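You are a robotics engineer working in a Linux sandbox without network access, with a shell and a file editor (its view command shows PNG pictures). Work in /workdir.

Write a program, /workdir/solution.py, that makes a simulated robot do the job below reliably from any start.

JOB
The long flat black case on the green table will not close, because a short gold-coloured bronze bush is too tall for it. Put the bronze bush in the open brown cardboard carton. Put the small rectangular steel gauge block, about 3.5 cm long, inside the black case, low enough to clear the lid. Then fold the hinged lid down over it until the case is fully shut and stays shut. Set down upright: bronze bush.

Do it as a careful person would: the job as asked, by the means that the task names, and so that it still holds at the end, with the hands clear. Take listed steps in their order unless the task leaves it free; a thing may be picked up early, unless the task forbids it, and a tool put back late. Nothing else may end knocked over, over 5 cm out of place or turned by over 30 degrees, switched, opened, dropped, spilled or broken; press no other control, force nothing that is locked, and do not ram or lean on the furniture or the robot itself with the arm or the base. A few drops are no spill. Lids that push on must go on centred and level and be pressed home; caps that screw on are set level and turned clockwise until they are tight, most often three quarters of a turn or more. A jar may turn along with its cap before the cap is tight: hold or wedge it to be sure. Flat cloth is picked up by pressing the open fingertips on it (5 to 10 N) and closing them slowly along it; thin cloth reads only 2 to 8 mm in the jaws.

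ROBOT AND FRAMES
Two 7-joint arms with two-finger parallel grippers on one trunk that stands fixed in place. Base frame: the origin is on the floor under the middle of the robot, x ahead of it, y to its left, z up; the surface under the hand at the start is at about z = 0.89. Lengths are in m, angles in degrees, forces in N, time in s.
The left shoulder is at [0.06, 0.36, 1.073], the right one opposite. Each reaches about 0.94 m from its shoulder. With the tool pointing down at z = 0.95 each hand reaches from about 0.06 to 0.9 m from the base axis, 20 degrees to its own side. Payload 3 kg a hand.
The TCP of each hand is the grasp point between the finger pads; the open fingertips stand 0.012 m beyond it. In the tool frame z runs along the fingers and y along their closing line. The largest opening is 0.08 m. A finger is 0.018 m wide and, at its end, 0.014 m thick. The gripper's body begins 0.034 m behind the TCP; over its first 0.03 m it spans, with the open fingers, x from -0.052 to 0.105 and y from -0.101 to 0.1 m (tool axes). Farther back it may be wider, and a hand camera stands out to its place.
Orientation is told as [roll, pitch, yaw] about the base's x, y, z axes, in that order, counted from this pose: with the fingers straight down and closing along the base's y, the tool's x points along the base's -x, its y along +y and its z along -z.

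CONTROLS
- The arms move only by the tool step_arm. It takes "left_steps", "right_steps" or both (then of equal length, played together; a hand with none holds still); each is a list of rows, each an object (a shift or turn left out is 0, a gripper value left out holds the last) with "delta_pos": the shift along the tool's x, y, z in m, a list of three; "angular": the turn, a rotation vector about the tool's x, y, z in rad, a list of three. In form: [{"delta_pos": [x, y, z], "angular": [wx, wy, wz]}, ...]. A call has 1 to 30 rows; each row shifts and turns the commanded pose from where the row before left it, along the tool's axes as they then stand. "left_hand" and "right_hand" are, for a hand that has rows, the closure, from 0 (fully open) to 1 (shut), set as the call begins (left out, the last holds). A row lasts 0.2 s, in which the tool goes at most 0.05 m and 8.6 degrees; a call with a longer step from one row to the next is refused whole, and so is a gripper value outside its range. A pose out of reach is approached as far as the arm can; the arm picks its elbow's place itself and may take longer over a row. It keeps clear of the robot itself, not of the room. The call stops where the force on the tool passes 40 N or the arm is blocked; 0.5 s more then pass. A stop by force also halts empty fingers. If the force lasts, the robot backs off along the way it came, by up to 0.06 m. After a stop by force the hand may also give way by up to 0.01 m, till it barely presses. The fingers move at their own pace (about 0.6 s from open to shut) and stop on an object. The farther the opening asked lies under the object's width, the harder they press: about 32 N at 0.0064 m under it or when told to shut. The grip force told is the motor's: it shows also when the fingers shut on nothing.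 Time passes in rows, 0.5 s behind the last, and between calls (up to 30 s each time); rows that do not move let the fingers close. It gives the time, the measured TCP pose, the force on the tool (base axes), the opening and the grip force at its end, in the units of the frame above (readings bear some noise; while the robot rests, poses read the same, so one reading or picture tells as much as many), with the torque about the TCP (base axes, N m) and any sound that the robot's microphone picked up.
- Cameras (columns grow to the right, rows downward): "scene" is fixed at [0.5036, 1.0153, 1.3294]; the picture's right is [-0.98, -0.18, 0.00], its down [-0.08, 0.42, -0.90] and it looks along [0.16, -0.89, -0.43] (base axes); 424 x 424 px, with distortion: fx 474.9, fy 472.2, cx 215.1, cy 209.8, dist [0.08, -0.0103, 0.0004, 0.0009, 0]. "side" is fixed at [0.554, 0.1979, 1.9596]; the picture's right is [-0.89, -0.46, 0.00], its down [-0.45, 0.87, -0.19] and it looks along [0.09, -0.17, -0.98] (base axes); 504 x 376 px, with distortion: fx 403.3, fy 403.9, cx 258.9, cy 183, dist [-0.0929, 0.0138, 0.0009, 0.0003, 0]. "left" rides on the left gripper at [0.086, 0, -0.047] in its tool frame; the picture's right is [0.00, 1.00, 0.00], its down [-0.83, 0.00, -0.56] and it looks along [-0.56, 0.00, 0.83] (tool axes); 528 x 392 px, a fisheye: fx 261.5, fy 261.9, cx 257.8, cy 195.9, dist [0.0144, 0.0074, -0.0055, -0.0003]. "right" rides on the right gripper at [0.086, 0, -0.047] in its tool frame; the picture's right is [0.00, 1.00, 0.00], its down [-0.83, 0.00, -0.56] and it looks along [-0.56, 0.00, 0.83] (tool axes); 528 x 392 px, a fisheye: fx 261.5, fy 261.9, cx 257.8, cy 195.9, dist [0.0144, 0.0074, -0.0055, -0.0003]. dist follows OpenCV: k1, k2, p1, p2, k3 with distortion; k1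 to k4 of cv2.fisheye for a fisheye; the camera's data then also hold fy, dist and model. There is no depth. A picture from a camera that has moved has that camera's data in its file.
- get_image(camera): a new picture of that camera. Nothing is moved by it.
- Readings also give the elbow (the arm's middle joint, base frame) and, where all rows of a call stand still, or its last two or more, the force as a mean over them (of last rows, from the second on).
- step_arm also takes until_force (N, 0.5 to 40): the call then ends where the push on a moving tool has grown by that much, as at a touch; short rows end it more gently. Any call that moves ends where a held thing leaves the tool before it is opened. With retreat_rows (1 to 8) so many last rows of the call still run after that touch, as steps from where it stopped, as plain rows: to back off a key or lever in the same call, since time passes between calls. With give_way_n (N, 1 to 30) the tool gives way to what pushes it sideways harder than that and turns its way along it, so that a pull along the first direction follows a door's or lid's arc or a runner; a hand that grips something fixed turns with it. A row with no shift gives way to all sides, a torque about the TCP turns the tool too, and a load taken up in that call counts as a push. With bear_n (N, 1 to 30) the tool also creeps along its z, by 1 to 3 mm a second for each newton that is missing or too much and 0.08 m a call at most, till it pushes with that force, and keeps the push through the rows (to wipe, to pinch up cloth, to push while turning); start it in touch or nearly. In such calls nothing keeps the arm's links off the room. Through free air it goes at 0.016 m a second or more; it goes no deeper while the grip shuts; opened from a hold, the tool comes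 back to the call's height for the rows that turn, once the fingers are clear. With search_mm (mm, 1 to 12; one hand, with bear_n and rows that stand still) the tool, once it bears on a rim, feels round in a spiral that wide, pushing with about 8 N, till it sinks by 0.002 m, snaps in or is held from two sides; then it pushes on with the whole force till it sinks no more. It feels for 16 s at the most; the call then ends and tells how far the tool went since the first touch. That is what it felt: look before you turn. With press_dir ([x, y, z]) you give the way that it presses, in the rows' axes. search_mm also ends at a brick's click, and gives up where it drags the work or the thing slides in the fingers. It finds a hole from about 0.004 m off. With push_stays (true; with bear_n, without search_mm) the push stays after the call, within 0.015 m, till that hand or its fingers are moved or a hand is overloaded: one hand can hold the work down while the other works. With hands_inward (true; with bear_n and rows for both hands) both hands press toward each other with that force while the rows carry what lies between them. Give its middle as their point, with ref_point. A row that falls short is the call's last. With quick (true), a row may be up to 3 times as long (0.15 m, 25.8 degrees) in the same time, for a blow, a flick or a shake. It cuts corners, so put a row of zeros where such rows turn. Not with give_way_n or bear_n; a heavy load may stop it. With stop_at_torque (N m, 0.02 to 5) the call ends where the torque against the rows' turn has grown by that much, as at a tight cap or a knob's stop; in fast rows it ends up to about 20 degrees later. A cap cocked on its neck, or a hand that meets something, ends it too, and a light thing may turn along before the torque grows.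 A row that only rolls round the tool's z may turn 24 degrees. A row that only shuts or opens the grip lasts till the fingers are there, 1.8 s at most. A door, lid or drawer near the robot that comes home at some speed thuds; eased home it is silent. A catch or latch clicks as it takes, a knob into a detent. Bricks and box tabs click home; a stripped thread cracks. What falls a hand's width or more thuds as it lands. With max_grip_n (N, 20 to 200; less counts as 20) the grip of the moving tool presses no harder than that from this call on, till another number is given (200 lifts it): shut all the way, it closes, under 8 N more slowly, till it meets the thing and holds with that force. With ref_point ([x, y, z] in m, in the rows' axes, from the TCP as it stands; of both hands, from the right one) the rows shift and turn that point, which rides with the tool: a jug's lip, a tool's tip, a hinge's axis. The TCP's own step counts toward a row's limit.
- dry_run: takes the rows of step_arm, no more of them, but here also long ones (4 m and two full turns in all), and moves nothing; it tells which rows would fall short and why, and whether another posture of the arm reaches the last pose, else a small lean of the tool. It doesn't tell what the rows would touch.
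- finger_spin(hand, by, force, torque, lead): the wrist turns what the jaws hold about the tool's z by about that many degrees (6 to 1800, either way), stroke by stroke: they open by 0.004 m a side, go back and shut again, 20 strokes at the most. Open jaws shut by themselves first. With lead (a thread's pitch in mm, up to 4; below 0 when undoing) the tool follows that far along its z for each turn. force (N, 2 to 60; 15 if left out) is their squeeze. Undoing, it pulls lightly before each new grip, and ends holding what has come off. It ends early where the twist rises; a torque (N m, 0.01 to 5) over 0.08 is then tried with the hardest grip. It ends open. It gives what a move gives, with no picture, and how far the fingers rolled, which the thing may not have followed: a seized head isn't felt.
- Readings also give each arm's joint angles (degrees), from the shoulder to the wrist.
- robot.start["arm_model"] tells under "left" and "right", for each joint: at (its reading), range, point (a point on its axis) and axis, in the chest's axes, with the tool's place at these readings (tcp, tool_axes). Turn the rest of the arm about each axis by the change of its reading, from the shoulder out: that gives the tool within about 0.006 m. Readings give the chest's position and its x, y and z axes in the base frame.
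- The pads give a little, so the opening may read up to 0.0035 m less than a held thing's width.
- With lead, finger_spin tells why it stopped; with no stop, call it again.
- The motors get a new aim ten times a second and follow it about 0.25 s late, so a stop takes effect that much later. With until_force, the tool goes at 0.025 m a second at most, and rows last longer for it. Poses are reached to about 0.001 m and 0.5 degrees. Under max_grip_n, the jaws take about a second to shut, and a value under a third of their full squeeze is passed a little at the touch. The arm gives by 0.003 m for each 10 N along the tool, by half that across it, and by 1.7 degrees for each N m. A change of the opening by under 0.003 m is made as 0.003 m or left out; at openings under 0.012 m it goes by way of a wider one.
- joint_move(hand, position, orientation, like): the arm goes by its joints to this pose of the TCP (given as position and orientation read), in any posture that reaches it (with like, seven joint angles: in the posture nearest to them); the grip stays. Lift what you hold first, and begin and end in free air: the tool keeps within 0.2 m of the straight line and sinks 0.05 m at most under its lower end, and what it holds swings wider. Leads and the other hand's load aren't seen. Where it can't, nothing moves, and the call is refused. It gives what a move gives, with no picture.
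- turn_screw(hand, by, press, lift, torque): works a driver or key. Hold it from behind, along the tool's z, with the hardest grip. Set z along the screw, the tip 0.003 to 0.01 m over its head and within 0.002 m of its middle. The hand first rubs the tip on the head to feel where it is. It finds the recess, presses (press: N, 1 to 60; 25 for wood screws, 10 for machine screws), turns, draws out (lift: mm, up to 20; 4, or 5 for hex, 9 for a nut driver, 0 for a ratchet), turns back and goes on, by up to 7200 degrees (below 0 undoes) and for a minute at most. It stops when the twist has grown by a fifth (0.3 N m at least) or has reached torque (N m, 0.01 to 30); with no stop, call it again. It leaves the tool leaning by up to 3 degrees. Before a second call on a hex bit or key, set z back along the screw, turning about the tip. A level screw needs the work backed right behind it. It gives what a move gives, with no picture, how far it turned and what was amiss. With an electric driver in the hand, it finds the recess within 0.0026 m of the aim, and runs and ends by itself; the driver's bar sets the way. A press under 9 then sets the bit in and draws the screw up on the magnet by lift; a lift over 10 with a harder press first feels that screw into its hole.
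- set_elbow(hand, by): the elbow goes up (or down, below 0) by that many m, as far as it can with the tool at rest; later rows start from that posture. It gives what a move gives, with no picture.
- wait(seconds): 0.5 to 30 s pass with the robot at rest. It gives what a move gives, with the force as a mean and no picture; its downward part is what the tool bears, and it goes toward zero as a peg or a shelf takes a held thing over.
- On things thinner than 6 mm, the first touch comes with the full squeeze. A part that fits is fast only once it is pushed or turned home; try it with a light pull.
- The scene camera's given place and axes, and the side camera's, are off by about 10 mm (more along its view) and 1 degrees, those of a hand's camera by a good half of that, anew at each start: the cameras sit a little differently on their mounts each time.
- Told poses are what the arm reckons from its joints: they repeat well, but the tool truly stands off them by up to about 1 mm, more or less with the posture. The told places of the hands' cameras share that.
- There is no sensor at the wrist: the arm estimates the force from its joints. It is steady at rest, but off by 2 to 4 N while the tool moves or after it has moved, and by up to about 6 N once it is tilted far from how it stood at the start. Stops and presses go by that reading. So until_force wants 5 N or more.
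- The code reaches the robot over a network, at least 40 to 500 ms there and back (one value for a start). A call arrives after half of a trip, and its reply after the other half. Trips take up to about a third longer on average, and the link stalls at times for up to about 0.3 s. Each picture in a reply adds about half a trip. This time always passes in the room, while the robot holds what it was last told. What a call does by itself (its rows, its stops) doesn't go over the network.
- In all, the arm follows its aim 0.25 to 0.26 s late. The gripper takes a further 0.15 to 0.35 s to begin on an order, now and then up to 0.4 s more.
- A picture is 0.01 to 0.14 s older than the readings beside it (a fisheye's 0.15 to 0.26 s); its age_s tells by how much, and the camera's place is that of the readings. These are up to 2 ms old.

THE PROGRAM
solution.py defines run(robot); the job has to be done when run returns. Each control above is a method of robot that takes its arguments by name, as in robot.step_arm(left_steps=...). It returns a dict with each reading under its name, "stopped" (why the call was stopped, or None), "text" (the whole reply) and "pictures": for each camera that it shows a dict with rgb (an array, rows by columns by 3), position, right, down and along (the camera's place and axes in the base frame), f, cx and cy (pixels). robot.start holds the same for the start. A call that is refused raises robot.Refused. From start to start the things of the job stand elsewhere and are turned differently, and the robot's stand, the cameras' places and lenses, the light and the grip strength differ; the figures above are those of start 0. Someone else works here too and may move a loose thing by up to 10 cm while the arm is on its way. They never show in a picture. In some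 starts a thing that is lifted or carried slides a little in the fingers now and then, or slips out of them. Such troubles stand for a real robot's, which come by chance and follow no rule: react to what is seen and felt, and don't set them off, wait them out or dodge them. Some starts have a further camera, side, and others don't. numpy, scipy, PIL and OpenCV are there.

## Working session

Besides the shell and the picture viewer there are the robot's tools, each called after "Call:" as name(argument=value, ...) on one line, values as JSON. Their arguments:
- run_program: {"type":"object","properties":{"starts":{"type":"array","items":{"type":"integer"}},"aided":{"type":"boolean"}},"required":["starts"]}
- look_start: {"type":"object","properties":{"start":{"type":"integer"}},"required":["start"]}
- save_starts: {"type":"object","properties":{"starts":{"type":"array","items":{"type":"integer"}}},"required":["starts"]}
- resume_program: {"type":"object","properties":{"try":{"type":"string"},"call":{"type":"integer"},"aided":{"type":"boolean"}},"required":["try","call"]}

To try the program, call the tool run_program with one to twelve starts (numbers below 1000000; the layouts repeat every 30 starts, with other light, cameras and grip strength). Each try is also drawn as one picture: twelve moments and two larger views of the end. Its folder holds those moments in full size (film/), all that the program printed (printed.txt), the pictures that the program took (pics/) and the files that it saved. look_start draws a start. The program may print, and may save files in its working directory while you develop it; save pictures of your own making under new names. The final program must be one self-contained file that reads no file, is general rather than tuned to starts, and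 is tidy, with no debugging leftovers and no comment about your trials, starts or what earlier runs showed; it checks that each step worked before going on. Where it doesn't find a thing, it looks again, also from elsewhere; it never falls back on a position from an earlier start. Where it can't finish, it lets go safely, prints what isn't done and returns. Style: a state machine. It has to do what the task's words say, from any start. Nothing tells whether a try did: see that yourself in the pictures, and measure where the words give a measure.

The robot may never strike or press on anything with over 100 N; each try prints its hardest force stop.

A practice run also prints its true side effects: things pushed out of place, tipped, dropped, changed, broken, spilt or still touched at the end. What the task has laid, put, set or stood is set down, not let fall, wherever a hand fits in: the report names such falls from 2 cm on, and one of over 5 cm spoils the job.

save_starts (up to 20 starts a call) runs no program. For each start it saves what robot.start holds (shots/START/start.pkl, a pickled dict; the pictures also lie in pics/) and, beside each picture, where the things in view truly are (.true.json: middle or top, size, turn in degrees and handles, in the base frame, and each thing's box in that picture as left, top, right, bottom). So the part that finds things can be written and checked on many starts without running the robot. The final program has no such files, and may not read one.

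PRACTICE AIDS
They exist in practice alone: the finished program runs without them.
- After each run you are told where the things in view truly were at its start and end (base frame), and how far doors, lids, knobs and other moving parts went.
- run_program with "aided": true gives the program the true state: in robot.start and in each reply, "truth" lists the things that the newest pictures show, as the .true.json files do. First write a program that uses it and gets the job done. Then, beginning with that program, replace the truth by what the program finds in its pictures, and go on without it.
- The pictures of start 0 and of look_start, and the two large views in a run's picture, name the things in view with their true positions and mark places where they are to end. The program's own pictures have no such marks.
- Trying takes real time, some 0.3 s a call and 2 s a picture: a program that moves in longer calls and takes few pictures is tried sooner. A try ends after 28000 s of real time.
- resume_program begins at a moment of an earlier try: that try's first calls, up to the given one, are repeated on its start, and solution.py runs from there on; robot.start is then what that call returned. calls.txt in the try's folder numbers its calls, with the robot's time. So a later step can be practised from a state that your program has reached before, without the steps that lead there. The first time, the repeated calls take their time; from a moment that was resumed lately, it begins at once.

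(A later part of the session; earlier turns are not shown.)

```bash
cd /workdir && cat src/p4_scene.py src/p5_arm.py
```

```text
# ---------------------------------------------------------------- the scene

def mean_over(views, grid, material, in_front=(), z=TABLE_Z):
    """A material's share of each cell, as the mean over the views that show it, and their weight."""
    votes, weights = np.zeros(grid.shape, np.float32), np.zeros(grid.shape, np.float32)
    for view in views:
        seen, share = view.rectify(grid, material(view), z=z)
        seen &= ~grow(view.covered_by(grid, in_front, z) > 0, 1)
        weight = seen * sharpness(view.pose().p, grid.points(z))
        votes += weight * share
        weights += weight
    return votes / (weights + 1e-6), weights


def patches(mask):
    """For each cell of a mask, how many cells its connected patch has."""
    _, labels, sizes, _ = cv2.connectedComponentsWithStats(mask.astype(np.uint8))
    return mask * sizes[labels, cv2.CC_STAT_AREA]


def find_tray(views, in_front):
    """Finds the tray by its front rim: a long straight edge, dark before it and not green behind it."""
    def shade(view):
        return ramp(view.light, -0.3, -1.3)

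    grid = workspace(0.004)
    maps = [mean_over(views, grid, material, in_front, TABLE_Z + TRAY_SIZE[2])[0] for material in (shade, View.green)]
    strips = ((0, -0.012, 0.0, 1.0), (0, 0.0, 0.012, -1.0), (1, -0.16, -0.08, 0.3), (1, 0.0, 0.08, -0.6))
    along = np.linspace(-TRAY_SIZE[0] / 2, TRAY_SIZE[0] / 2, 100)
    samples = [np.array([(x, y, 0) for y in np.linspace(near, far, 7)[1::2] for x in along]) for _, near, far, _ in strips]

    def agreement(tray):
        cells = (grid.cell(tray.frame.to_base(points)).astype(np.float32)[None] for points in samples)
        return sum(weight * float(cv2.remap(maps[index], cell, None, cv2.INTER_LINEAR).mean())
                   for (index, _, _, weight), cell in zip(strips, cells))

    stencil, guesses = Grid.around((0, 0), 0.36, grid.step), []
    for yaw in range(-170, -9, 2):
        kernels = np.zeros((2, *stencil.shape), np.float32)
        for (index, _, _, weight), points in zip(strips, samples):
            columns, rows = np.round(stencil.cell(points @ level_axes(yaw).T)).astype(int).T
            np.add.at(kernels[index], (rows, columns), weight / len(points))
        _, score, _, cell = cv2.minMaxLoc(sum(cv2.filter2D(image, -1, kernel, borderType=cv2.BORDER_CONSTANT)
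                                              for image, kernel in zip(maps, kernels)))
        guesses.append((Tray(*grid.place(cell)[:2], yaw), score))
    guess = best_of(guesses, -np.inf)
    return best_of([climb(guess, agreement, dict(x=0.008, y=0.008, yaw=1.0), 4)], 0.5)


@dataclass(frozen=True, eq=False)
class Table:
    """A map of the table. All but `top` and `coverage` hold each cell's distance from something."""
    grid: Grid
    top: np.ndarray
    coverage: np.ndarray    # how well the pictures have shown each cell
    room: np.ndarray        # from anything but bare table
    small_things: np.ndarray
    bottles: np.ndarray

    @staticmethod
    def seen_in(views, containers, in_front):
        def flat(view):
            return np.maximum(ramp(view.greenness, 0.45, 0.75), view.paper())

        grid = workspace(0.004)
        green, coverage = mean_over(views, grid, View.green, in_front)
        sizes = patches(without_specks(green > 0.6, 2))
        widest = grid.place(np.argwhere((sizes == sizes.max()) & (sizes > 0))[:, ::-1])
        top = grid.fill([np.vstack([widest, *containers])]) > 0.5
        known = top & (coverage > 0)

        small_things = known & without_specks(mean_over(views, grid, flat, in_front)[0] < 0.35, 2)
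        label, weight = mean_over(views, grid, View.blue, z=TABLE_Z + BOTTLE_LABEL_HEIGHT)
        bottles = grow(without_specks((label > 0.6) & (weight > 0.02), 2), 3)
        taken = without_specks(green < 0.5, 3) | ~known
        return Table(grid, top, coverage, *map(grid.distance_to, (taken, small_things, bottles)))

    def with_part(self, part):
        distances = self.grid.distance_to(self.grid.fill(part.solids()) > 0)
        return replace(self, room=np.minimum(self.room, distances), small_things=np.minimum(self.small_things, distances))

    def gaps(self, distances, height, points):
        """How far points are from the things of one of the maps, which are so high."""
        aside, above = self.grid.read(distances, points, 1.0), points[..., 2] - TABLE_Z - height
        return np.where(aside > 0, np.hypot(aside, np.maximum(above, 0)), above)


@dataclass(frozen=True, eq=False)
class Floor:
    """A map of the carton's floor."""
    grid: Grid
    room: np.ndarray            # each cell's distance from the walls and from what lies in the carton
    long_things: np.ndarray     # the cells at things that are far longer than a part

    @staticmethod
    def seen_in(views, carton, in_front):
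        grid, z = Grid.around(carton.frame.p, 0.21, 0.003), carton.floor + 0.008
        inside = carton.depth_inside(grid.points()) > 0

        def foreign(view):
            seen, greenness, yellowness = view.rectify(grid, view.greenness, view.yellowness, z=z)
            floor = seen & inside & (view.covered_by(grid, in_front, z) == 0)
            if not floor.any():
                return 1 - view.brown()
            return np.maximum(ramp(np.abs(view.greenness - np.median(greenness[floor])), 0.4, 0.7),
                              ramp(np.abs(view.yellowness - np.median(yellowness[floor])), 0.2, 0.4))

        share, weight = mean_over(views, grid, foreign, in_front, z)
        taken = without_specks((share > 0.4) & inside, 1)
        long_things = patches(grow(taken, 4)) * grid.step ** 2 > 0.0035
        return Floor(grid, grid.distance_to(taken | (weight == 0) | ~inside), long_things)


@dataclass(frozen=True, eq=False)
class Scene:
    case: Case
    carton: Carton
    furniture: tuple = ()       # of boxes
    table: Table = None
    floor: Floor = None

    @staticmethod
    def seen_in(views, case, carton):
        containers = case.solids() + carton.solids()
        tray = find_tray(views, containers)
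        scene = Scene(case, carton, tuple(tray.boxes()) if tray else ())
        scene = replace(scene, table=Table.seen_in(views, containers, scene.in_front(None)),
                        floor=Floor.seen_in(views, carton, scene.in_front(carton)))
        block = best_of(scene.search(Block, views), 0.5)
        return replace(scene, table=scene.table.with_part(block)) if block else scene

    @cached_property
    def boxes(self):
        return [*self.case.walls(), self.case.slab(), self.case.tab(), *self.carton.walls(), *self.furniture]

    def with_lid(self, angle):
        return replace(self, case=replace(self.case, lid=angle))

    def with_carton_turned(self):
        """The scenes that a push at one end of the carton would give, where there is room for it."""
        table, others = self.table, (self.case.body(), self.case.slab(), *self.furniture)
        for end, side in itertools.product((-1, 1), repeat=2):
            x, y, _ = self.carton.frame.to_base((0, side * CARTON_PUSH / 2, 0))
            carton = Carton(x, y, self.carton.yaw + end * side * np.degrees(CARTON_PUSH / CARTON_LEVER / 2))
            points = np.vstack([np.linspace(*pair, 15) for pair in itertools.combinations(carton.solids()[0], 2)])
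            points = points[self.carton.body().distance(points) > 0.015]
            gaps = [box.distance(points) for box in others]
            gaps += [table.grid.read(distances, points) for distances in (table.small_things, table.bottles)]
            if np.min(gaps) > 0.005 and table.grid.read(table.top, points, False).all():
                yield replace(self, carton=carton)

    def container_of(self, part):
        return next((box for box in (self.case, self.carton) if box.holds(part)), None)

    def in_front(self, container):
        """What may hide a part that lies in this container, or on the table if it is None."""
        boxes = [self.case.slab(), self.case.tab(), *(self.furniture if container is None else ())]
        for box in (self.case, self.carton):
            boxes += box.walls() if box is container else [box.body()]
        return [box.corners() for box in boxes]

    def on_open_table(self, points, margin):
        """Which points of the table's plane lie on the table, so far from all that stands on it."""
        boxes = [self.case.body(), self.carton.body(), *self.furniture]
        free = np.min([box.distance(points) for box in boxes], axis=0) > margin
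        return free & self.table.grid.read(grow(self.table.top, 3), points, False)

    def gaps(self, points, working):
        """How far points of a hand are from the things. Its `working` ones may go down among small things."""
        table = self.table
        tall = np.min([box.distance(points) for box in self.boxes] + [table.gaps(table.bottles, BOTTLE_HEIGHT, points)],
                      axis=0)
        ground = TABLE_Z + SMALL_THING_HEIGHT * (self.carton.depth_inside(points) > 0)
        low = np.minimum(points[..., 2] - ground, table.gaps(table.small_things, SMALL_THING_HEIGHT, points))
        return np.where(working, tall, np.minimum(tall, low))

    def in_sight(self, eyes, point):
        """From which of the eyes nothing hides a point."""
        lines = np.linspace(point + 0.02 * unit(eyes - point), eyes, 30)
        return self.gaps(lines, True).min(axis=0) > 0.008

    def contradicted_by(self, view):
        """Whether a picture shows bare table where the case or the carton should be."""
        for box in (self.case, self.carton):
            grid = Grid.around(box.frame.p, 0.33, 0.003)
            seen, green = view.rectify(grid, without_specks(view.green() > 0.8, 4))
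            bare = seen & (green > 0.5) & (sharpness(view.pose().p, grid.points()) > 0.03)
            for field, step in box.fit_steps.items():
                for change in (-step, step):
                    bare &= view.covered_by(grid, box.changed(field, change).solids()) > 0.99
            if without_specks(bare, 1).sum() * grid.step ** 2 > 0.001:
                return True
        return False

    def search(self, kind, views, near=None):
        """Fits of a kind of part with their scores, the best first; `near` narrows the search."""
        fits = []
        for container in (self.case, self.carton, None):
            if near is not None:
                grid = Grid.around(near, 0.15, 0.002)
            else:
                grid = Grid.around(container.frame.p, 0.21, 0.002) if container else workspace(0.003)
            points, floor = grid.points(), self.floor
            if container:
                allowed = (container.depth_inside(points) > 0.002) & ~floor.grid.read(floor.long_things, points, False)
            else:
                allowed = self.on_open_table(points, 0.002)
            allowed &= nearest_shoulder(points) < REACH + 0.02
            if allowed.any():
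                sample, in_front = kind(0, 0, 0, container.floor if container else TABLE_Z), self.in_front(container)
                guesses = spot_parts(sample, views, grid, allowed, in_front, 4 if near is None else 2)
                fits += [fit_part(guess, views, in_front) for guess in guesses]
        return sorted(fits, key=lambda fit: -fit[1])

    def blind_spots(self, count):
        """The places within reach that the pictures of the table have shown least well."""
        table, points = self.table, self.table.grid.points()
        open_table = table.top & self.on_open_table(points, 0.01) & (nearest_shoulder(points) < REACH)
        need = cv2.GaussianBlur(open_table * ramp(table.coverage, 1.5, 0.0), (0, 0), 8) * open_table
        return [table.grid.place(cell) for cell in peaks(need, count, int(0.15 / table.grid.step), 0.02)]


# ---------------------------------------------------------------- the arms

class Setback(Exception):
    """Something did not go as planned; the job backs off, looks again and tries anew."""


def balls(low, high, radius):
    """Balls that fill a box, as rows of x, y, z and radius."""
    spans = [np.linspace(a + radius, b - radius, 1 + int(np.ceil(((b - a) / radius - 2.01) / 1.5)))
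             for a, b in zip(low, high)]
    return np.array([(*centre, radius) for centre in itertools.product(*spans)])


# The hand in its tool frame: one shut finger, and the body with the camera and the flange.
FINGER = np.vstack([balls((-0.009, 0, -0.012), (0.009, 0.014, 0.012), 0.005),
                    balls((-0.011, 0, -0.038), (0.011, 0.028, -0.012), 0.008)])
BODY = np.vstack([balls((-0.021, -0.102, -0.058), (0.021, 0.102, -0.034), 0.012),
                  balls((-0.032, -0.102, -0.15), (0.032, 0.102, -0.05), 0.032),
                  balls((-0.054, -0.017, -0.084), (-0.03, 0.017, -0.041), 0.012),
                  balls((0.073, -0.016, -0.084), (0.112, 0.016, -0.043), 0.011),
                  balls((0.02, -0.015, -0.11), (0.09, 0.015, -0.08), 0.015),
                  balls((-0.046, -0.046, -0.3), (0.046, 0.046, -0.12), 0.046)])
# The wrist and the forearm: balls so far up the forearm and so far to the side on which the wrist bulges.
FOREARM = ((0.0, 0.0), (0.0, 0.075), (0.08, 0.0), (0.08, 0.06), (0.16, 0.02), (0.24, 0.0))
FOREARM_RADIUS = 0.055


def stacked(poses):
    return np.array([pose.p for pose in poses]), np.array([pose.axes for pose in poses])


def shortfall(value, least, ample, slack=0.0):
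    """A cost: 0 for an ample value and 1 for the least that will do; steep in the slack below, then infinite."""
    cost = ramp(value, ample, least) ** 2 + 8 * ramp(value, least, least - slack - 1e-9)
    return np.where(value < least - slack, np.inf, cost)


class Arm:
    def __init__(self, robot, side):
        self.robot, self.side = robot, side
        self.sign = 1 if side == "left" else -1
        self.shoulder = SHOULDERS[side]
        self.camera = Camera()
        self.load = None        # the corners of the held part, in the tool frame
        self.heard = ""
        self.read(robot.start)
        self.outward = azimuth(self.pose.p - self.shoulder)

    # What the arm can reach

    def wrist(self, p, z):
        """The wrist's middle, and the direction in which it stands off the tool's axis."""
        on_axis = p - WRIST_BACK * z
        inward = self.shoulder - on_axis
        inward = unit(inward - np.sum(inward * z, axis=-1, keepdims=True) * z)
        return on_axis + WRIST_OFFSET * inward, inward

    def spare_reach(self, p, axes):
        return ARM_LENGTH - np.linalg.norm(self.wrist(p, axes[..., 2])[0] - self.shoulder, axis=-1)

    def twist(self, p, axes):
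        """About the angle of the last joint."""
        inward = np.einsum("...i,...ij", self.wrist(p, axes[..., 2])[1], axes)
        angle = self.sign * np.degrees(np.arctan2(inward[..., 1], inward[..., 0]))
        middle = np.mean(TWIST_RANGE)
        return middle + wrap(angle - middle)

    def twisted(self, p, z, twist):
        """The pose with this place, direction of the fingers and twist."""
        x = Rotation.from_rotvec(-self.sign * np.radians(twist) * z).apply(self.wrist(p, z)[1])
        return Pose(p, np.column_stack([x, np.cross(z, x), z]))

    def clearance(self, scene, p, axes, opening, load=None):
        """For each pose, the least gap between the things and the hand, its load or the forearm."""
        load = np.zeros((0, 3)) if load is None else load
        working = np.vstack([FINGER, FINGER * (1, -1, 1, 1), np.column_stack([load, np.zeros(len(load))])])
        local = np.vstack([working, BODY])
        travel = np.zeros(len(local))
        travel[:2 * len(FINGER)] = np.repeat((0.5, -0.5), len(FINGER))
        spread = np.multiply.outer(np.broadcast_to(opening, len(p)), travel)
        hand = p[:, None] + local[:, :3] @ axes.swapaxes(1, 2) + spread[..., None] * axes[:, None, :, 1]
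        wrist, inward = self.wrist(p, axes[..., 2])
        bulge, forearm = self.sign * np.cross(axes[..., 2], inward), unit(unit(self.shoulder - wrist) + 0.14 * UP)
        links = [wrist + along * forearm + aside * bulge for along, aside in FOREARM]
        points = np.concatenate([hand, np.stack(links, axis=1)], axis=1)
        radii = np.concatenate([local[:, 3], np.full(len(links), FOREARM_RADIUS)])
        return np.min(scene.gaps(points, np.arange(len(radii)) < len(working)) - radii, axis=1)

    def strain(self, scene, poses, opening, load=None, rise=None, gap=(0.002, 0.016)):
        """The cost of each pose for being tight or at the arm's limits; infinite where it won't do.

        With a `rise`, the way in to each pose counts as well.
        """
        p, axes = stacked(poses)
        opening = np.broadcast_to(opening, len(p))
        twist = self.twist(p, axes)
        stages = [p] + [p + np.multiply.outer(rise, UP) - back * axes[..., 2] for back in WAY_IN if rise is not None]
        cost = (shortfall(np.minimum(twist - TWIST_RANGE[0], TWIST_RANGE[1] - twist), 0, 30)
                + 2 * shortfall(self.spare_reach(np.array(stages), axes).min(axis=0), 0.0, 0.03, slack=0.003))
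        tightness = np.where(np.isfinite(cost), 0.0, np.inf)
        for staged in stages:
            left = np.flatnonzero(np.isfinite(tightness))
            if len(left):
                gaps = self.clearance(scene, staged[left], axes[left], opening[left], load)
                tightness[left] = np.maximum(tightness[left], shortfall(gaps, *gap, slack=0.005))
        return cost + 3 * tightness

    # Ways through free air

    def raised(self, pose, height):
        """A pose lifted to a height, and drawn toward the shoulder as far as the reach asks."""
        if height <= pose.p[2]:
            return pose
        pose = pose.shifted((height - pose.p[2]) * UP)
        lack = 0.01 - self.spare_reach(pose.p, pose.axes)
        return pose.shifted(1.1 * max(lack, 0) * heading(azimuth(self.shoulder - pose.p)))

    def between(self, first, second):
        """The poses on a straight way that keeps the last joint within its range."""
        twists = [self.twist(pose.p, pose.axes) for pose in (first, second)]
        z0, z1 = first.axes[:, 2], second.axes[:, 2]
        turn = np.hypot(twists[1] - twists[0], np.degrees(np.arccos(min(z0 @ z1, 1.0))))
        count = 1 + int(max(np.linalg.norm(second.p - first.p) / 0.024, turn / 7))
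        return [self.twisted(first.p + share * (second.p - first.p), unit(z0 + share * (z1 - z0)),
                             twists[0] + share * (twists[1] - twists[0])) for share in np.linspace(0, 1, count + 1)]

    def route(self, scene, goal, opening):
        """The lowest way to a goal, up, across and down, that keeps well clear of the things."""
        def gaps(leg):
            return self.clearance(scene, *stacked(leg), opening, self.load)

        best, widest = None, -np.inf
        for height in np.arange(TABLE_Z + 0.07, TABLE_Z + 0.4, 0.02):
            stops = [self.pose, self.raised(self.pose, height), self.raised(goal, height), goal]
            up, across, down = (self.between(*pair) for pair in zip(stops, stops[1:]))
            if scene is None:
                return up + across + down
            rising, sinking = gaps(up), gaps(down)
            margin = min(gaps(across).min() - 0.025, rising.min() - 0.6 * min(rising[0], 0.025),
                         sinking.min() - 0.6 * min(sinking[-1], 0.025), self.spare_reach(*stacked(across)).min())
            if margin > widest:
                best, widest = up + up[-1:] + across + down[:1] + down, margin
            if margin >= 0:
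                break
        if widest < -0.015:
            raise Setback("there is no clear way for the hand")
        return best

    # Moving and looking

    def read(self, reply):
        turn = Rotation.from_euler("xyz", reply[f"{self.side}_orientation"], degrees=True).as_matrix()
        self.pose = Pose(np.array(reply[f"{self.side}_position"]), turn @ tool_axes(90))
        self.opening = reply[f"{self.side}_gripper_width"]
        self.force = np.array(reply[f"{self.side}_ft_force"])
        self.heard += str(reply.get("heard") or "")
        if self.load is not None and self.opening < EMPTY_JAWS:
            self.load = None
            raise Setback("the part has slipped out of the fingers")

    def rows(self, path, pace):
        """Rows for step_arm from the present pose along a path; a repeated pose makes a pause."""
        poses = [self.pose]
        for target in path:
            last = poses[-1]
            turn = np.degrees(np.linalg.norm(last.turn_to(target)))
            count = 1 + int(max(np.linalg.norm(target.p - last.p) / pace, turn / 8.4))
            poses += [last.toward(target, (index + 1) / count) for index in range(count)]
        return [dict(delta_pos=first.to_local(second.p).tolist(), angular=first.turn_to(second).tolist())
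                for first, second in zip(poses, poses[1:])]

    def follow(self, path, pace, opening=None, **options):
        """Follows a path at `pace` m a row. Returns whether it got through without a stop."""
        if opening is not None:
            options[f"{self.side}_hand"] = float(np.clip(1 - opening / FULL_OPENING, 0, 1))
        rows = self.rows(path, pace)
        for index in range(0, len(rows), 30):
            reply = self.robot.step_arm(**{f"{self.side}_steps": rows[index:index + 30]}, **options)
            self.read(reply)
            if reply["stopped"]:
                return False
        return True

    def move(self, path, pace, opening=None, **options):
        """Follows a path, and makes sure that the hand has arrived."""
        if not self.follow(path + path[-1:], pace, opening, **options):
            raise Setback("the hand was stopped on its way")
        if np.linalg.norm(self.pose.p - path[-1].p) > 0.005 or np.linalg.norm(self.pose.turn_to(path[-1])) > 0.07:
            raise Setback("the hand fell short")

    def travel(self, scene, goal, opening=None):
        """Goes to a goal through free air; empty fingers are set to `opening` on the way."""
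        opening = None if self.load is not None else opening
        self.move(self.route(scene, goal, max(opening or 0, self.opening)), 0.03, opening)

    def set_jaws(self, opening):
        self.follow([self.pose] * 2, 1.0, opening)

    def view(self, picture):
        return View(self.camera, picture, self.pose, self.opening, self.load)

    def look(self):
        return self.view(self.robot.get_image(camera=self.side)["pictures"][self.side])
```

```bash
cd /workdir && cat src/p6_plan.py devlog.py
```

```text
# ---------------------------------------------------------------- planning

def way_in(pose, rise=RISE):
    """The poses that lead to a grasp or a resting place, the outermost first."""
    return [pose.shifted(rise * UP).backed(back) for back in WAY_IN] + [pose]


def tip_drop(lean):
    """How far the fingers' lowest corner is under the TCP."""
    return TIP_LENGTH * np.cos(np.radians(lean)) + TIP_HALF_WIDTH * abs(np.sin(np.radians(lean)))


@dataclass(frozen=True, eq=False)
class Grasp:
    held: Thing             # the part as it lies once the jaws are shut
    pose: Pose
    opening: float
    widths: tuple           # between which the shut jaws must read
    lean: float             # of the hand when it sets the part down
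    cost: float
    rights: bool = True     # whether the part then stands the right way up

    @cached_property
    def corners(self):
        """The held part's corners in the tool frame."""
        return self.pose.to_local(self.held.solids()[0])

    @property
    def rise(self):
        """A hand that lies low comes in along its fingers, as it may have to reach under something."""
        return RISE if self.pose.axes[2, 2] < -np.cos(np.radians(42)) else 0.0

    def resting_pose(self, spot, closing):
        """The hand's pose when the part rests on a spot."""
        axes = tool_axes(closing, self.lean)
        corners = self.corners @ axes.T
        return Pose(spot - (*corners[:, :2].mean(axis=0), corners[:, 2].min()), axes)


def block_grasps(block):
    """Across the block's width, where jaws that are askew turn it as they shut, or from end to end."""
    holds = []      # the closing line, the shift of the TCP, the part as it is held, the width that it has, a cost
    for skew, shift in itertools.product(range(-48, 49, 8), (0, -0.008, 0.008)):
        holds.append((90 + skew, shift * heading(0), skew, block.width, (skew / 24) ** 2 + 25 * abs(shift)))
    for skew, shift in itertools.product(range(-35, 36, 7), (0, -0.004, 0.004)):
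        if not shift or abs(skew) < 25:
            holds.append((skew, shift * heading(90 + skew), 0, BLOCK_LENGTH, 0.5 + (skew / 20) ** 2 + 150 * abs(shift)))
    corners = block.frame.to_local(block.solids()[0])
    for (closing, shift, turn, width, cost), flip, lean, play in itertools.product(
            holds, (0, 180), (25, 18, 9, 0, -10, -20, -28, -35, -40, -44, -47, -50), (0.011, 0.006)):
        span = 2 * np.abs((corners - shift) @ heading(closing)).max()
        middle = block.frame.to_base(shift + (block.floor - TABLE_Z + TIP_GAP + tip_drop(lean)) * UP)
        yield Grasp(replace(block, yaw=block.yaw + turn), Pose(middle, tool_axes(block.yaw + closing + flip, lean)),
                    span + 2 * play, (width - 0.005, span + 0.004), lean, cost + (lean / 45) ** 2 + 100 * (0.011 - play))


def bush_holds(bush):
    """The closing lines for a bush, each with its skew and the hand's leans before and after the move.

    Jaws that are askew turn a lying bush as they shut. A hand that leans the other way after the move stands a
    lying bush up, or lays a standing one down; so a bush that is upside down takes two such moves.
    """
    level = [(lean, lean) for lean in (22, 14, 7, 0, -10, -22, -35)]
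    if bush.standing:
        return [(closing, 0, *leans) for closing in range(0, 360, 10)
                for leans in level + list(QUARTER_TURNS if bush.top < 0 else ())]
    return [(bush.yaw + side + skew, skew, *leans) for side in range(0, 360, 90) for skew in range(-36, 37, 12)
            for leans in level + list(QUARTER_TURNS if side % 180 and abs(skew) < 30 else ())]


def bush_grasps(bush):
    corners = bush.solids()[0] - bush.middle
    for (closing, skew, lean, later), play in itertools.product(bush_holds(bush), (0.012, 0.006)):
        axes, held = tool_axes(closing, lean), replace(bush, yaw=bush.yaw + skew)
        top_rise = bush.top * (tool_axes(closing, later) @ axes.T @ held.axis)[2]
        if top_rise < -0.5 and not bush.standing:
            continue
        cost = (skew / 18) ** 2 + 100 * (0.012 - play)
        if lean == later:
            cost += (lean / 30) ** 2 + (0 if bush.upright else 5)
            gaps = (0.006, 0.01, 0.014) if bush.standing else (TIP_GAP,)
            places = [(bush.frame.p + shift * heading(closing + 90), gap, 70 * (gap - gaps[0]) + 150 * abs(shift))
                      for gap in gaps for shift in (0, -0.004, 0.004)]
        else:
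            cost += (75 - abs(lean - later)) / 12
            middle = bush.middle + 0.003 * (lean < -30) * axes[:, 0]
            places = [(middle + axes[:, 2] * (bush.floor + TIP_GAP + tip_drop(lean) - middle[2]) / axes[2, 2], TIP_GAP, 0)]
        span = 2 * np.abs(corners @ axes[:, 1]).max()
        for (x, y, _), gap, extra in places:
            yield Grasp(held, Pose(np.array([x, y, bush.floor + gap + tip_drop(lean)]), axes), span + 2 * play,
                        (BUSH_DIAMETER - 0.004, span + 0.003), later, cost + extra, top_rise > 0.5)


def case_spots(case):
    """Pairs of a resting place and its cost."""
    return [(case.frame.to_base((along, across, CASE_FLOOR)), 3 * abs(along) + 20 * abs(across))
            for along in (0, -0.04, 0.04, -0.08, 0.08) for across in (0, 0.01, 0.02, -0.01)]


def carton_spots(scene):
    spots = scene.carton.frame.to_base(list(itertools.product(
        np.arange(-0.125, 0.13, 0.025), (-0.035, -0.018, 0, 0.018, 0.035), [CARTON_FLOOR])))
    costs = 4 * shortfall(scene.floor.grid.read(scene.floor.room, spots), 0.03, 0.07)
    return [(spots[index], costs[index]) for index in np.argsort(costs)[:30] if np.isfinite(costs[index])]


def table_spots(scene, part):
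    """Bare places on which a part can be put down for a better grasp."""
    spots = scene.table.grid.points()[::10, ::10].reshape(-1, 3)
    spots = spots[scene.table.grid.read(scene.table.room, spots) > 0.04]
    way = np.linalg.norm(spots - part.frame.p, axis=-1)
    costs = (shortfall(np.min([box.distance(spots) for box in scene.boxes], axis=0), 0.045, 0.13) + way
             + shortfall(REACH - nearest_shoulder(spots), 0.12, 0.25))
    return [(spots[index], costs[index]) for index in np.argsort(costs)[:30] if np.isfinite(costs[index])]


class Planner:
    """Chooses poses for the arms, and keeps away from those that have failed."""

    def __init__(self, arms):
        self.arms = arms
        self.failed = []

    def costs(self, arm, scene, poses, opening, load=None, **limits):
        costs = arm.strain(scene, poses, opening, load, **limits)
        p, axes = stacked(poses)
        for pose in (pose for side, pose in self.failed if side == arm.side):
            alike = np.sum(axes * pose.axes, axis=(1, 2)) > 1 + 2 * np.cos(np.radians(12))
            costs += 4 * (alike & (np.linalg.norm(p - pose.p, axis=-1) < 0.03))
        return costs

    def placings(self, scene, arm, grasp, spots):
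        """Pairs of a cost and a pose in which a grasped part rests on one of the spots, the best first."""
        options = [(cost, grasp.resting_pose(spot, closing))
                   for spot, cost in spots for closing in scene.case.yaw + np.arange(0, 360, 12)]
        if not options:
            return []
        costs, poses = zip(*options)
        costs = costs + self.costs(arm, scene, poses, grasp.opening, grasp.corners, rise=RISE)
        return [(costs[index], poses[index]) for index in np.argsort(costs) if np.isfinite(costs[index])]

    def transfer(self, scene, part, spots, finished):
        """The cost, arm and grasp of the best way to bring a part to one of the spots.

        With `finished`, it has to come to rest there the right way up.
        """
        grasps = list(block_grasps(part) if isinstance(part, Block) else bush_grasps(part))
        grasps = [grasp for grasp in grasps if grasp.rights or not finished]
        best, placing_costs = (np.inf, None, None), {}
        if not grasps:
            return best
        poses, openings, rises = zip(*((grasp.pose, grasp.opening, grasp.rise) for grasp in grasps))
        options = [(grasp.cost + cost, arm, grasp) for arm in self.arms
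                   for grasp, cost in zip(grasps, self.costs(arm, scene, poses, openings, rise=rises))]
        floor = min((cost for _, cost in spots), default=np.inf)
        for cost, arm, grasp in sorted(options, key=lambda option: option[0]):
            if cost + floor + 0.1 >= best[0]:
                break
            alike = (arm.side, grasp.lean, round(grasp.pose.p[2], 3), round(grasp.pose.axes[2, 0], 2))
            if alike not in placing_costs:
                placing_costs[alike] = next(iter(self.placings(scene, arm, grasp, spots)), (np.inf,))[0]
            if cost + placing_costs[alike] < best[0]:
                best = (cost + placing_costs[alike], arm, grasp)
        return best

    def lookout(self, scene, arms, point, normal, distances, eyes_before):
        """The arm and pose for a good picture of a face with this middle and normal, from another side than before."""
        poses, eyes, costs = [], [], []
        for closing, lean, slant, distance in itertools.product(
                range(0, 360, 20), (0, -15, -30, 12, 25), (5, 13, 22, 35), distances):
            axes = tool_axes(closing, lean)
            sight = axes @ (-np.sin(np.radians(slant)), 0, np.cos(np.radians(slant)))
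            pose = Pose(point - distance * sight - axes @ CAMERA_PLACE, axes)
            in_picture = np.radians(slant + 9) * distance > 0.02
            if in_picture and pose.p[2] > LOWEST_LOOKOUT and sight @ normal < -0.5:
                poses.append(pose)
                eyes.append(point - distance * sight)
                costs.append(4 * (1 + sight @ normal) + 1.3 * np.log(distance) + (lean / 60) ** 2 + (slant < 10) * 0.2)
        eyes, gap = np.array(eyes), (0.03, 0.05) if min(distances) > 0.1 else (0.013, 0.025)
        costs = np.where(scene.in_sight(eyes, point), costs, np.inf)
        for eye in eyes_before:
            costs += 2 * ramp(np.linalg.norm(unit(eyes - point) - unit(eye - point), axis=-1), 0.5, 0.1)
        options = []
        for rank, arm in enumerate(arms):
            turn = np.abs(arm.twist(*stacked(poses)) - arm.twist(arm.pose.p, arm.pose.axes))
            total = costs + self.costs(arm, scene, poses, FULL_OPENING, gap=gap) + turn / 250 + 0.7 * rank
            options.append((total.min(), arm, poses[np.argmin(total)]))
        cost, arm, pose = min(options, key=lambda option: option[0])
        return (arm, pose) if np.isfinite(cost) else (None, None)

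    def carton_stroke(self, scene, after):
        """The arm and path with which shut fingertips push the carton's wall from inside, to give the later scene."""
        side = np.sign(scene.carton.frame.to_local(after.carton.frame.p)[1])
        end = np.sign(after.carton.yaw - scene.carton.yaw) * side
        place = (end * CARTON_LEVER, side * (CARTON_SIZE[1] / 2 - 0.037), CARTON_SIZE[2] - 0.006)
        options = []
        for arm, turn, lean in itertools.product(self.arms, range(0, 360, 90), (0, 12, -12, -24)):
            first, last = (Pose(state.carton.frame.to_base(place), tool_axes(scene.carton.yaw + turn, lean))
                           for state in (scene, after))
            cost = self.costs(arm, scene, [first], 0.0) + self.costs(arm, after, [last], 0.0) + (lean / 20) ** 2
            options.append((cost[0], arm, [first, last.shifted(0.02 * side * after.carton.frame.axes[:, 1]), last]))
        cost, arm, path = min(options, key=lambda option: option[0])
        if not np.isfinite(cost):
            raise Setback("no hand can reach into the carton")
        return arm, path

    def lid_stroke(self, scene, goal):
        """The arm and path with which shut fingertips swing the lid to an angle; it begins above the lid."""
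        case = scene.case
        behind = 1 if goal < case.lid else -1
        start = case.lid + 20 * behind
        angles = np.linspace(start, goal, 2 + int(abs(goal - start) / 7))
        options = []
        for arm, along, turn in itertools.product(self.arms, (0, -0.05, 0.05, -0.1, 0.1), (0, 180)):
            contact = (along, LID_CONTACT, LID_THICKNESS * (behind > 0))
            offset = TIP_LENGTH * UP - behind * TIP_HALF_WIDTH * case.frame.axes[:, 1]
            path = [Pose(replace(case, lid=angle).lid_frame.to_base(contact) + offset, tool_axes(case.yaw + turn))
                    for angle in angles]
            path.insert(0, arm.raised(path[0], TABLE_Z + 0.16))
            costs = self.costs(arm, scene.with_lid(0), path, 0.0)
            options.append((costs.max() + 8 * abs(along), arm, path))
        cost, arm, path = min(options, key=lambda option: option[0])
        if not np.isfinite(cost):
            raise Setback("no hand can reach the lid")
        return arm, path


# ---- dev
import pickle,time
_LOG=[];_out=open('log.txt','w');_T={};_t=[0]
def _p(*a): print(*a,file=_out,flush=True)
class _R:
    def __init__(s,r): s.r=r;s.start=r.start;s.Refused=r.Refused;s.note(r.start)
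    def note(s,x):
        for t in x.get('truth') or []: _T[t['name']]=t
        return x
    def get_image(s,**k): return s.note(s.r.get_image(**k))
    def step_arm(s,**k):
        x=s.r.step_arm(**k);h='left' if 'left_steps' in k else 'right';_t[0]=x['t']
        _p('      t%.1f'%x['t'],h[0],len(k[h+'_steps']),x[h+'_position'],x[h+'_orientation'],'F',x[h+'_ft_force'],'w',x[h+'_gripper_width'],'j7',x[h+'_joint angles'][6],'el%.2f'%x[h+'_elbow'][2],(x['stopped'] or '')[:70],x.get('heard',''))
        return x
_view=Arm.view
def _v(self,pic):
    _LOG.append(dict(side=self.side,pic=pic,p=self.pose.p,axes=self.pose.axes,opening=self.opening,load=self.load,truth=dict(_T),state=_S[0],step=_J[0].step if _J else 0))
    _p('    picture',len(_LOG)-1);return _view(self,pic)
Arm.view=_v;_S=['start'];_J=[]
def _d(q): return 'None' if q is None else type(q).__name__+str([round(float(v),4) for v in q.__dict__.values()])
_search=Scene.search
def _s(self,kind,views,near=None):
    f=_search(self,kind,views,near);_p('    search',[(_d(q),round(s,2)) for q,s in f[:3]]);return f
Scene.search=_s
def _wrap(name):
    f=getattr(Job,name)
    def g(self):
        _S[0]=name;_p(name.upper(),'step',self.step);t=time.process_time()
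        if name=='grasp':
            G=self.grip;_p('    grip',self.arm.side,G.pose.p.round(4),'closing %.0f lean %.0f->%.0f open %.3f skew %.0f cost %.2f direct %s'%(azimuth(G.pose.axes[:,1]),np.degrees(np.arcsin(-G.pose.axes[2,0])),G.lean,G.opening,G.held.yaw-self.part.yaw,G.cost,self.direct))
        try: r=f(self)
        except Exception as e: _p('    !!',repr(e));raise
        if name=='survey': _p('   ',_d(self.scene.case),_d(self.scene.carton))
        if name in('inspect','check_lid','survey','swing_lid'): _p('    truth',[(n[-6:],t.get('now',t['centre']),t.get('yaw'),t.get('tilt')) for n,t in _T.items() if n in('bronze bush','gauge block','gauge case lid','black gauge case','open parts carton')])
        _p('    cpu %.1f'%(time.process_time()-t));return r
    setattr(Job,name,g)
for _s_ in State: _wrap(_s_.value)
_fit=fit_part
def fit_part(g,v,i,any_posture=True):
    r=_fit(g,v,i,any_posture)
    if not any_posture: _p('    confirm',_d(r[0]),round(r[1],2))
    return r
def run(robot):
    J=Job(_R(robot));_J.append(J)
    try: J.run()
    finally:
        print('t',_t[0],'pictures',len(_LOG),'surveys',J.surveys)
        pickle.dump(dict(views=_LOG,mounts={a.side:a.camera.mount for a in J.arms},start={k:v for k,v in robot.start.items() if k!='pictures'}),open('data.pkl','wb'))
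```

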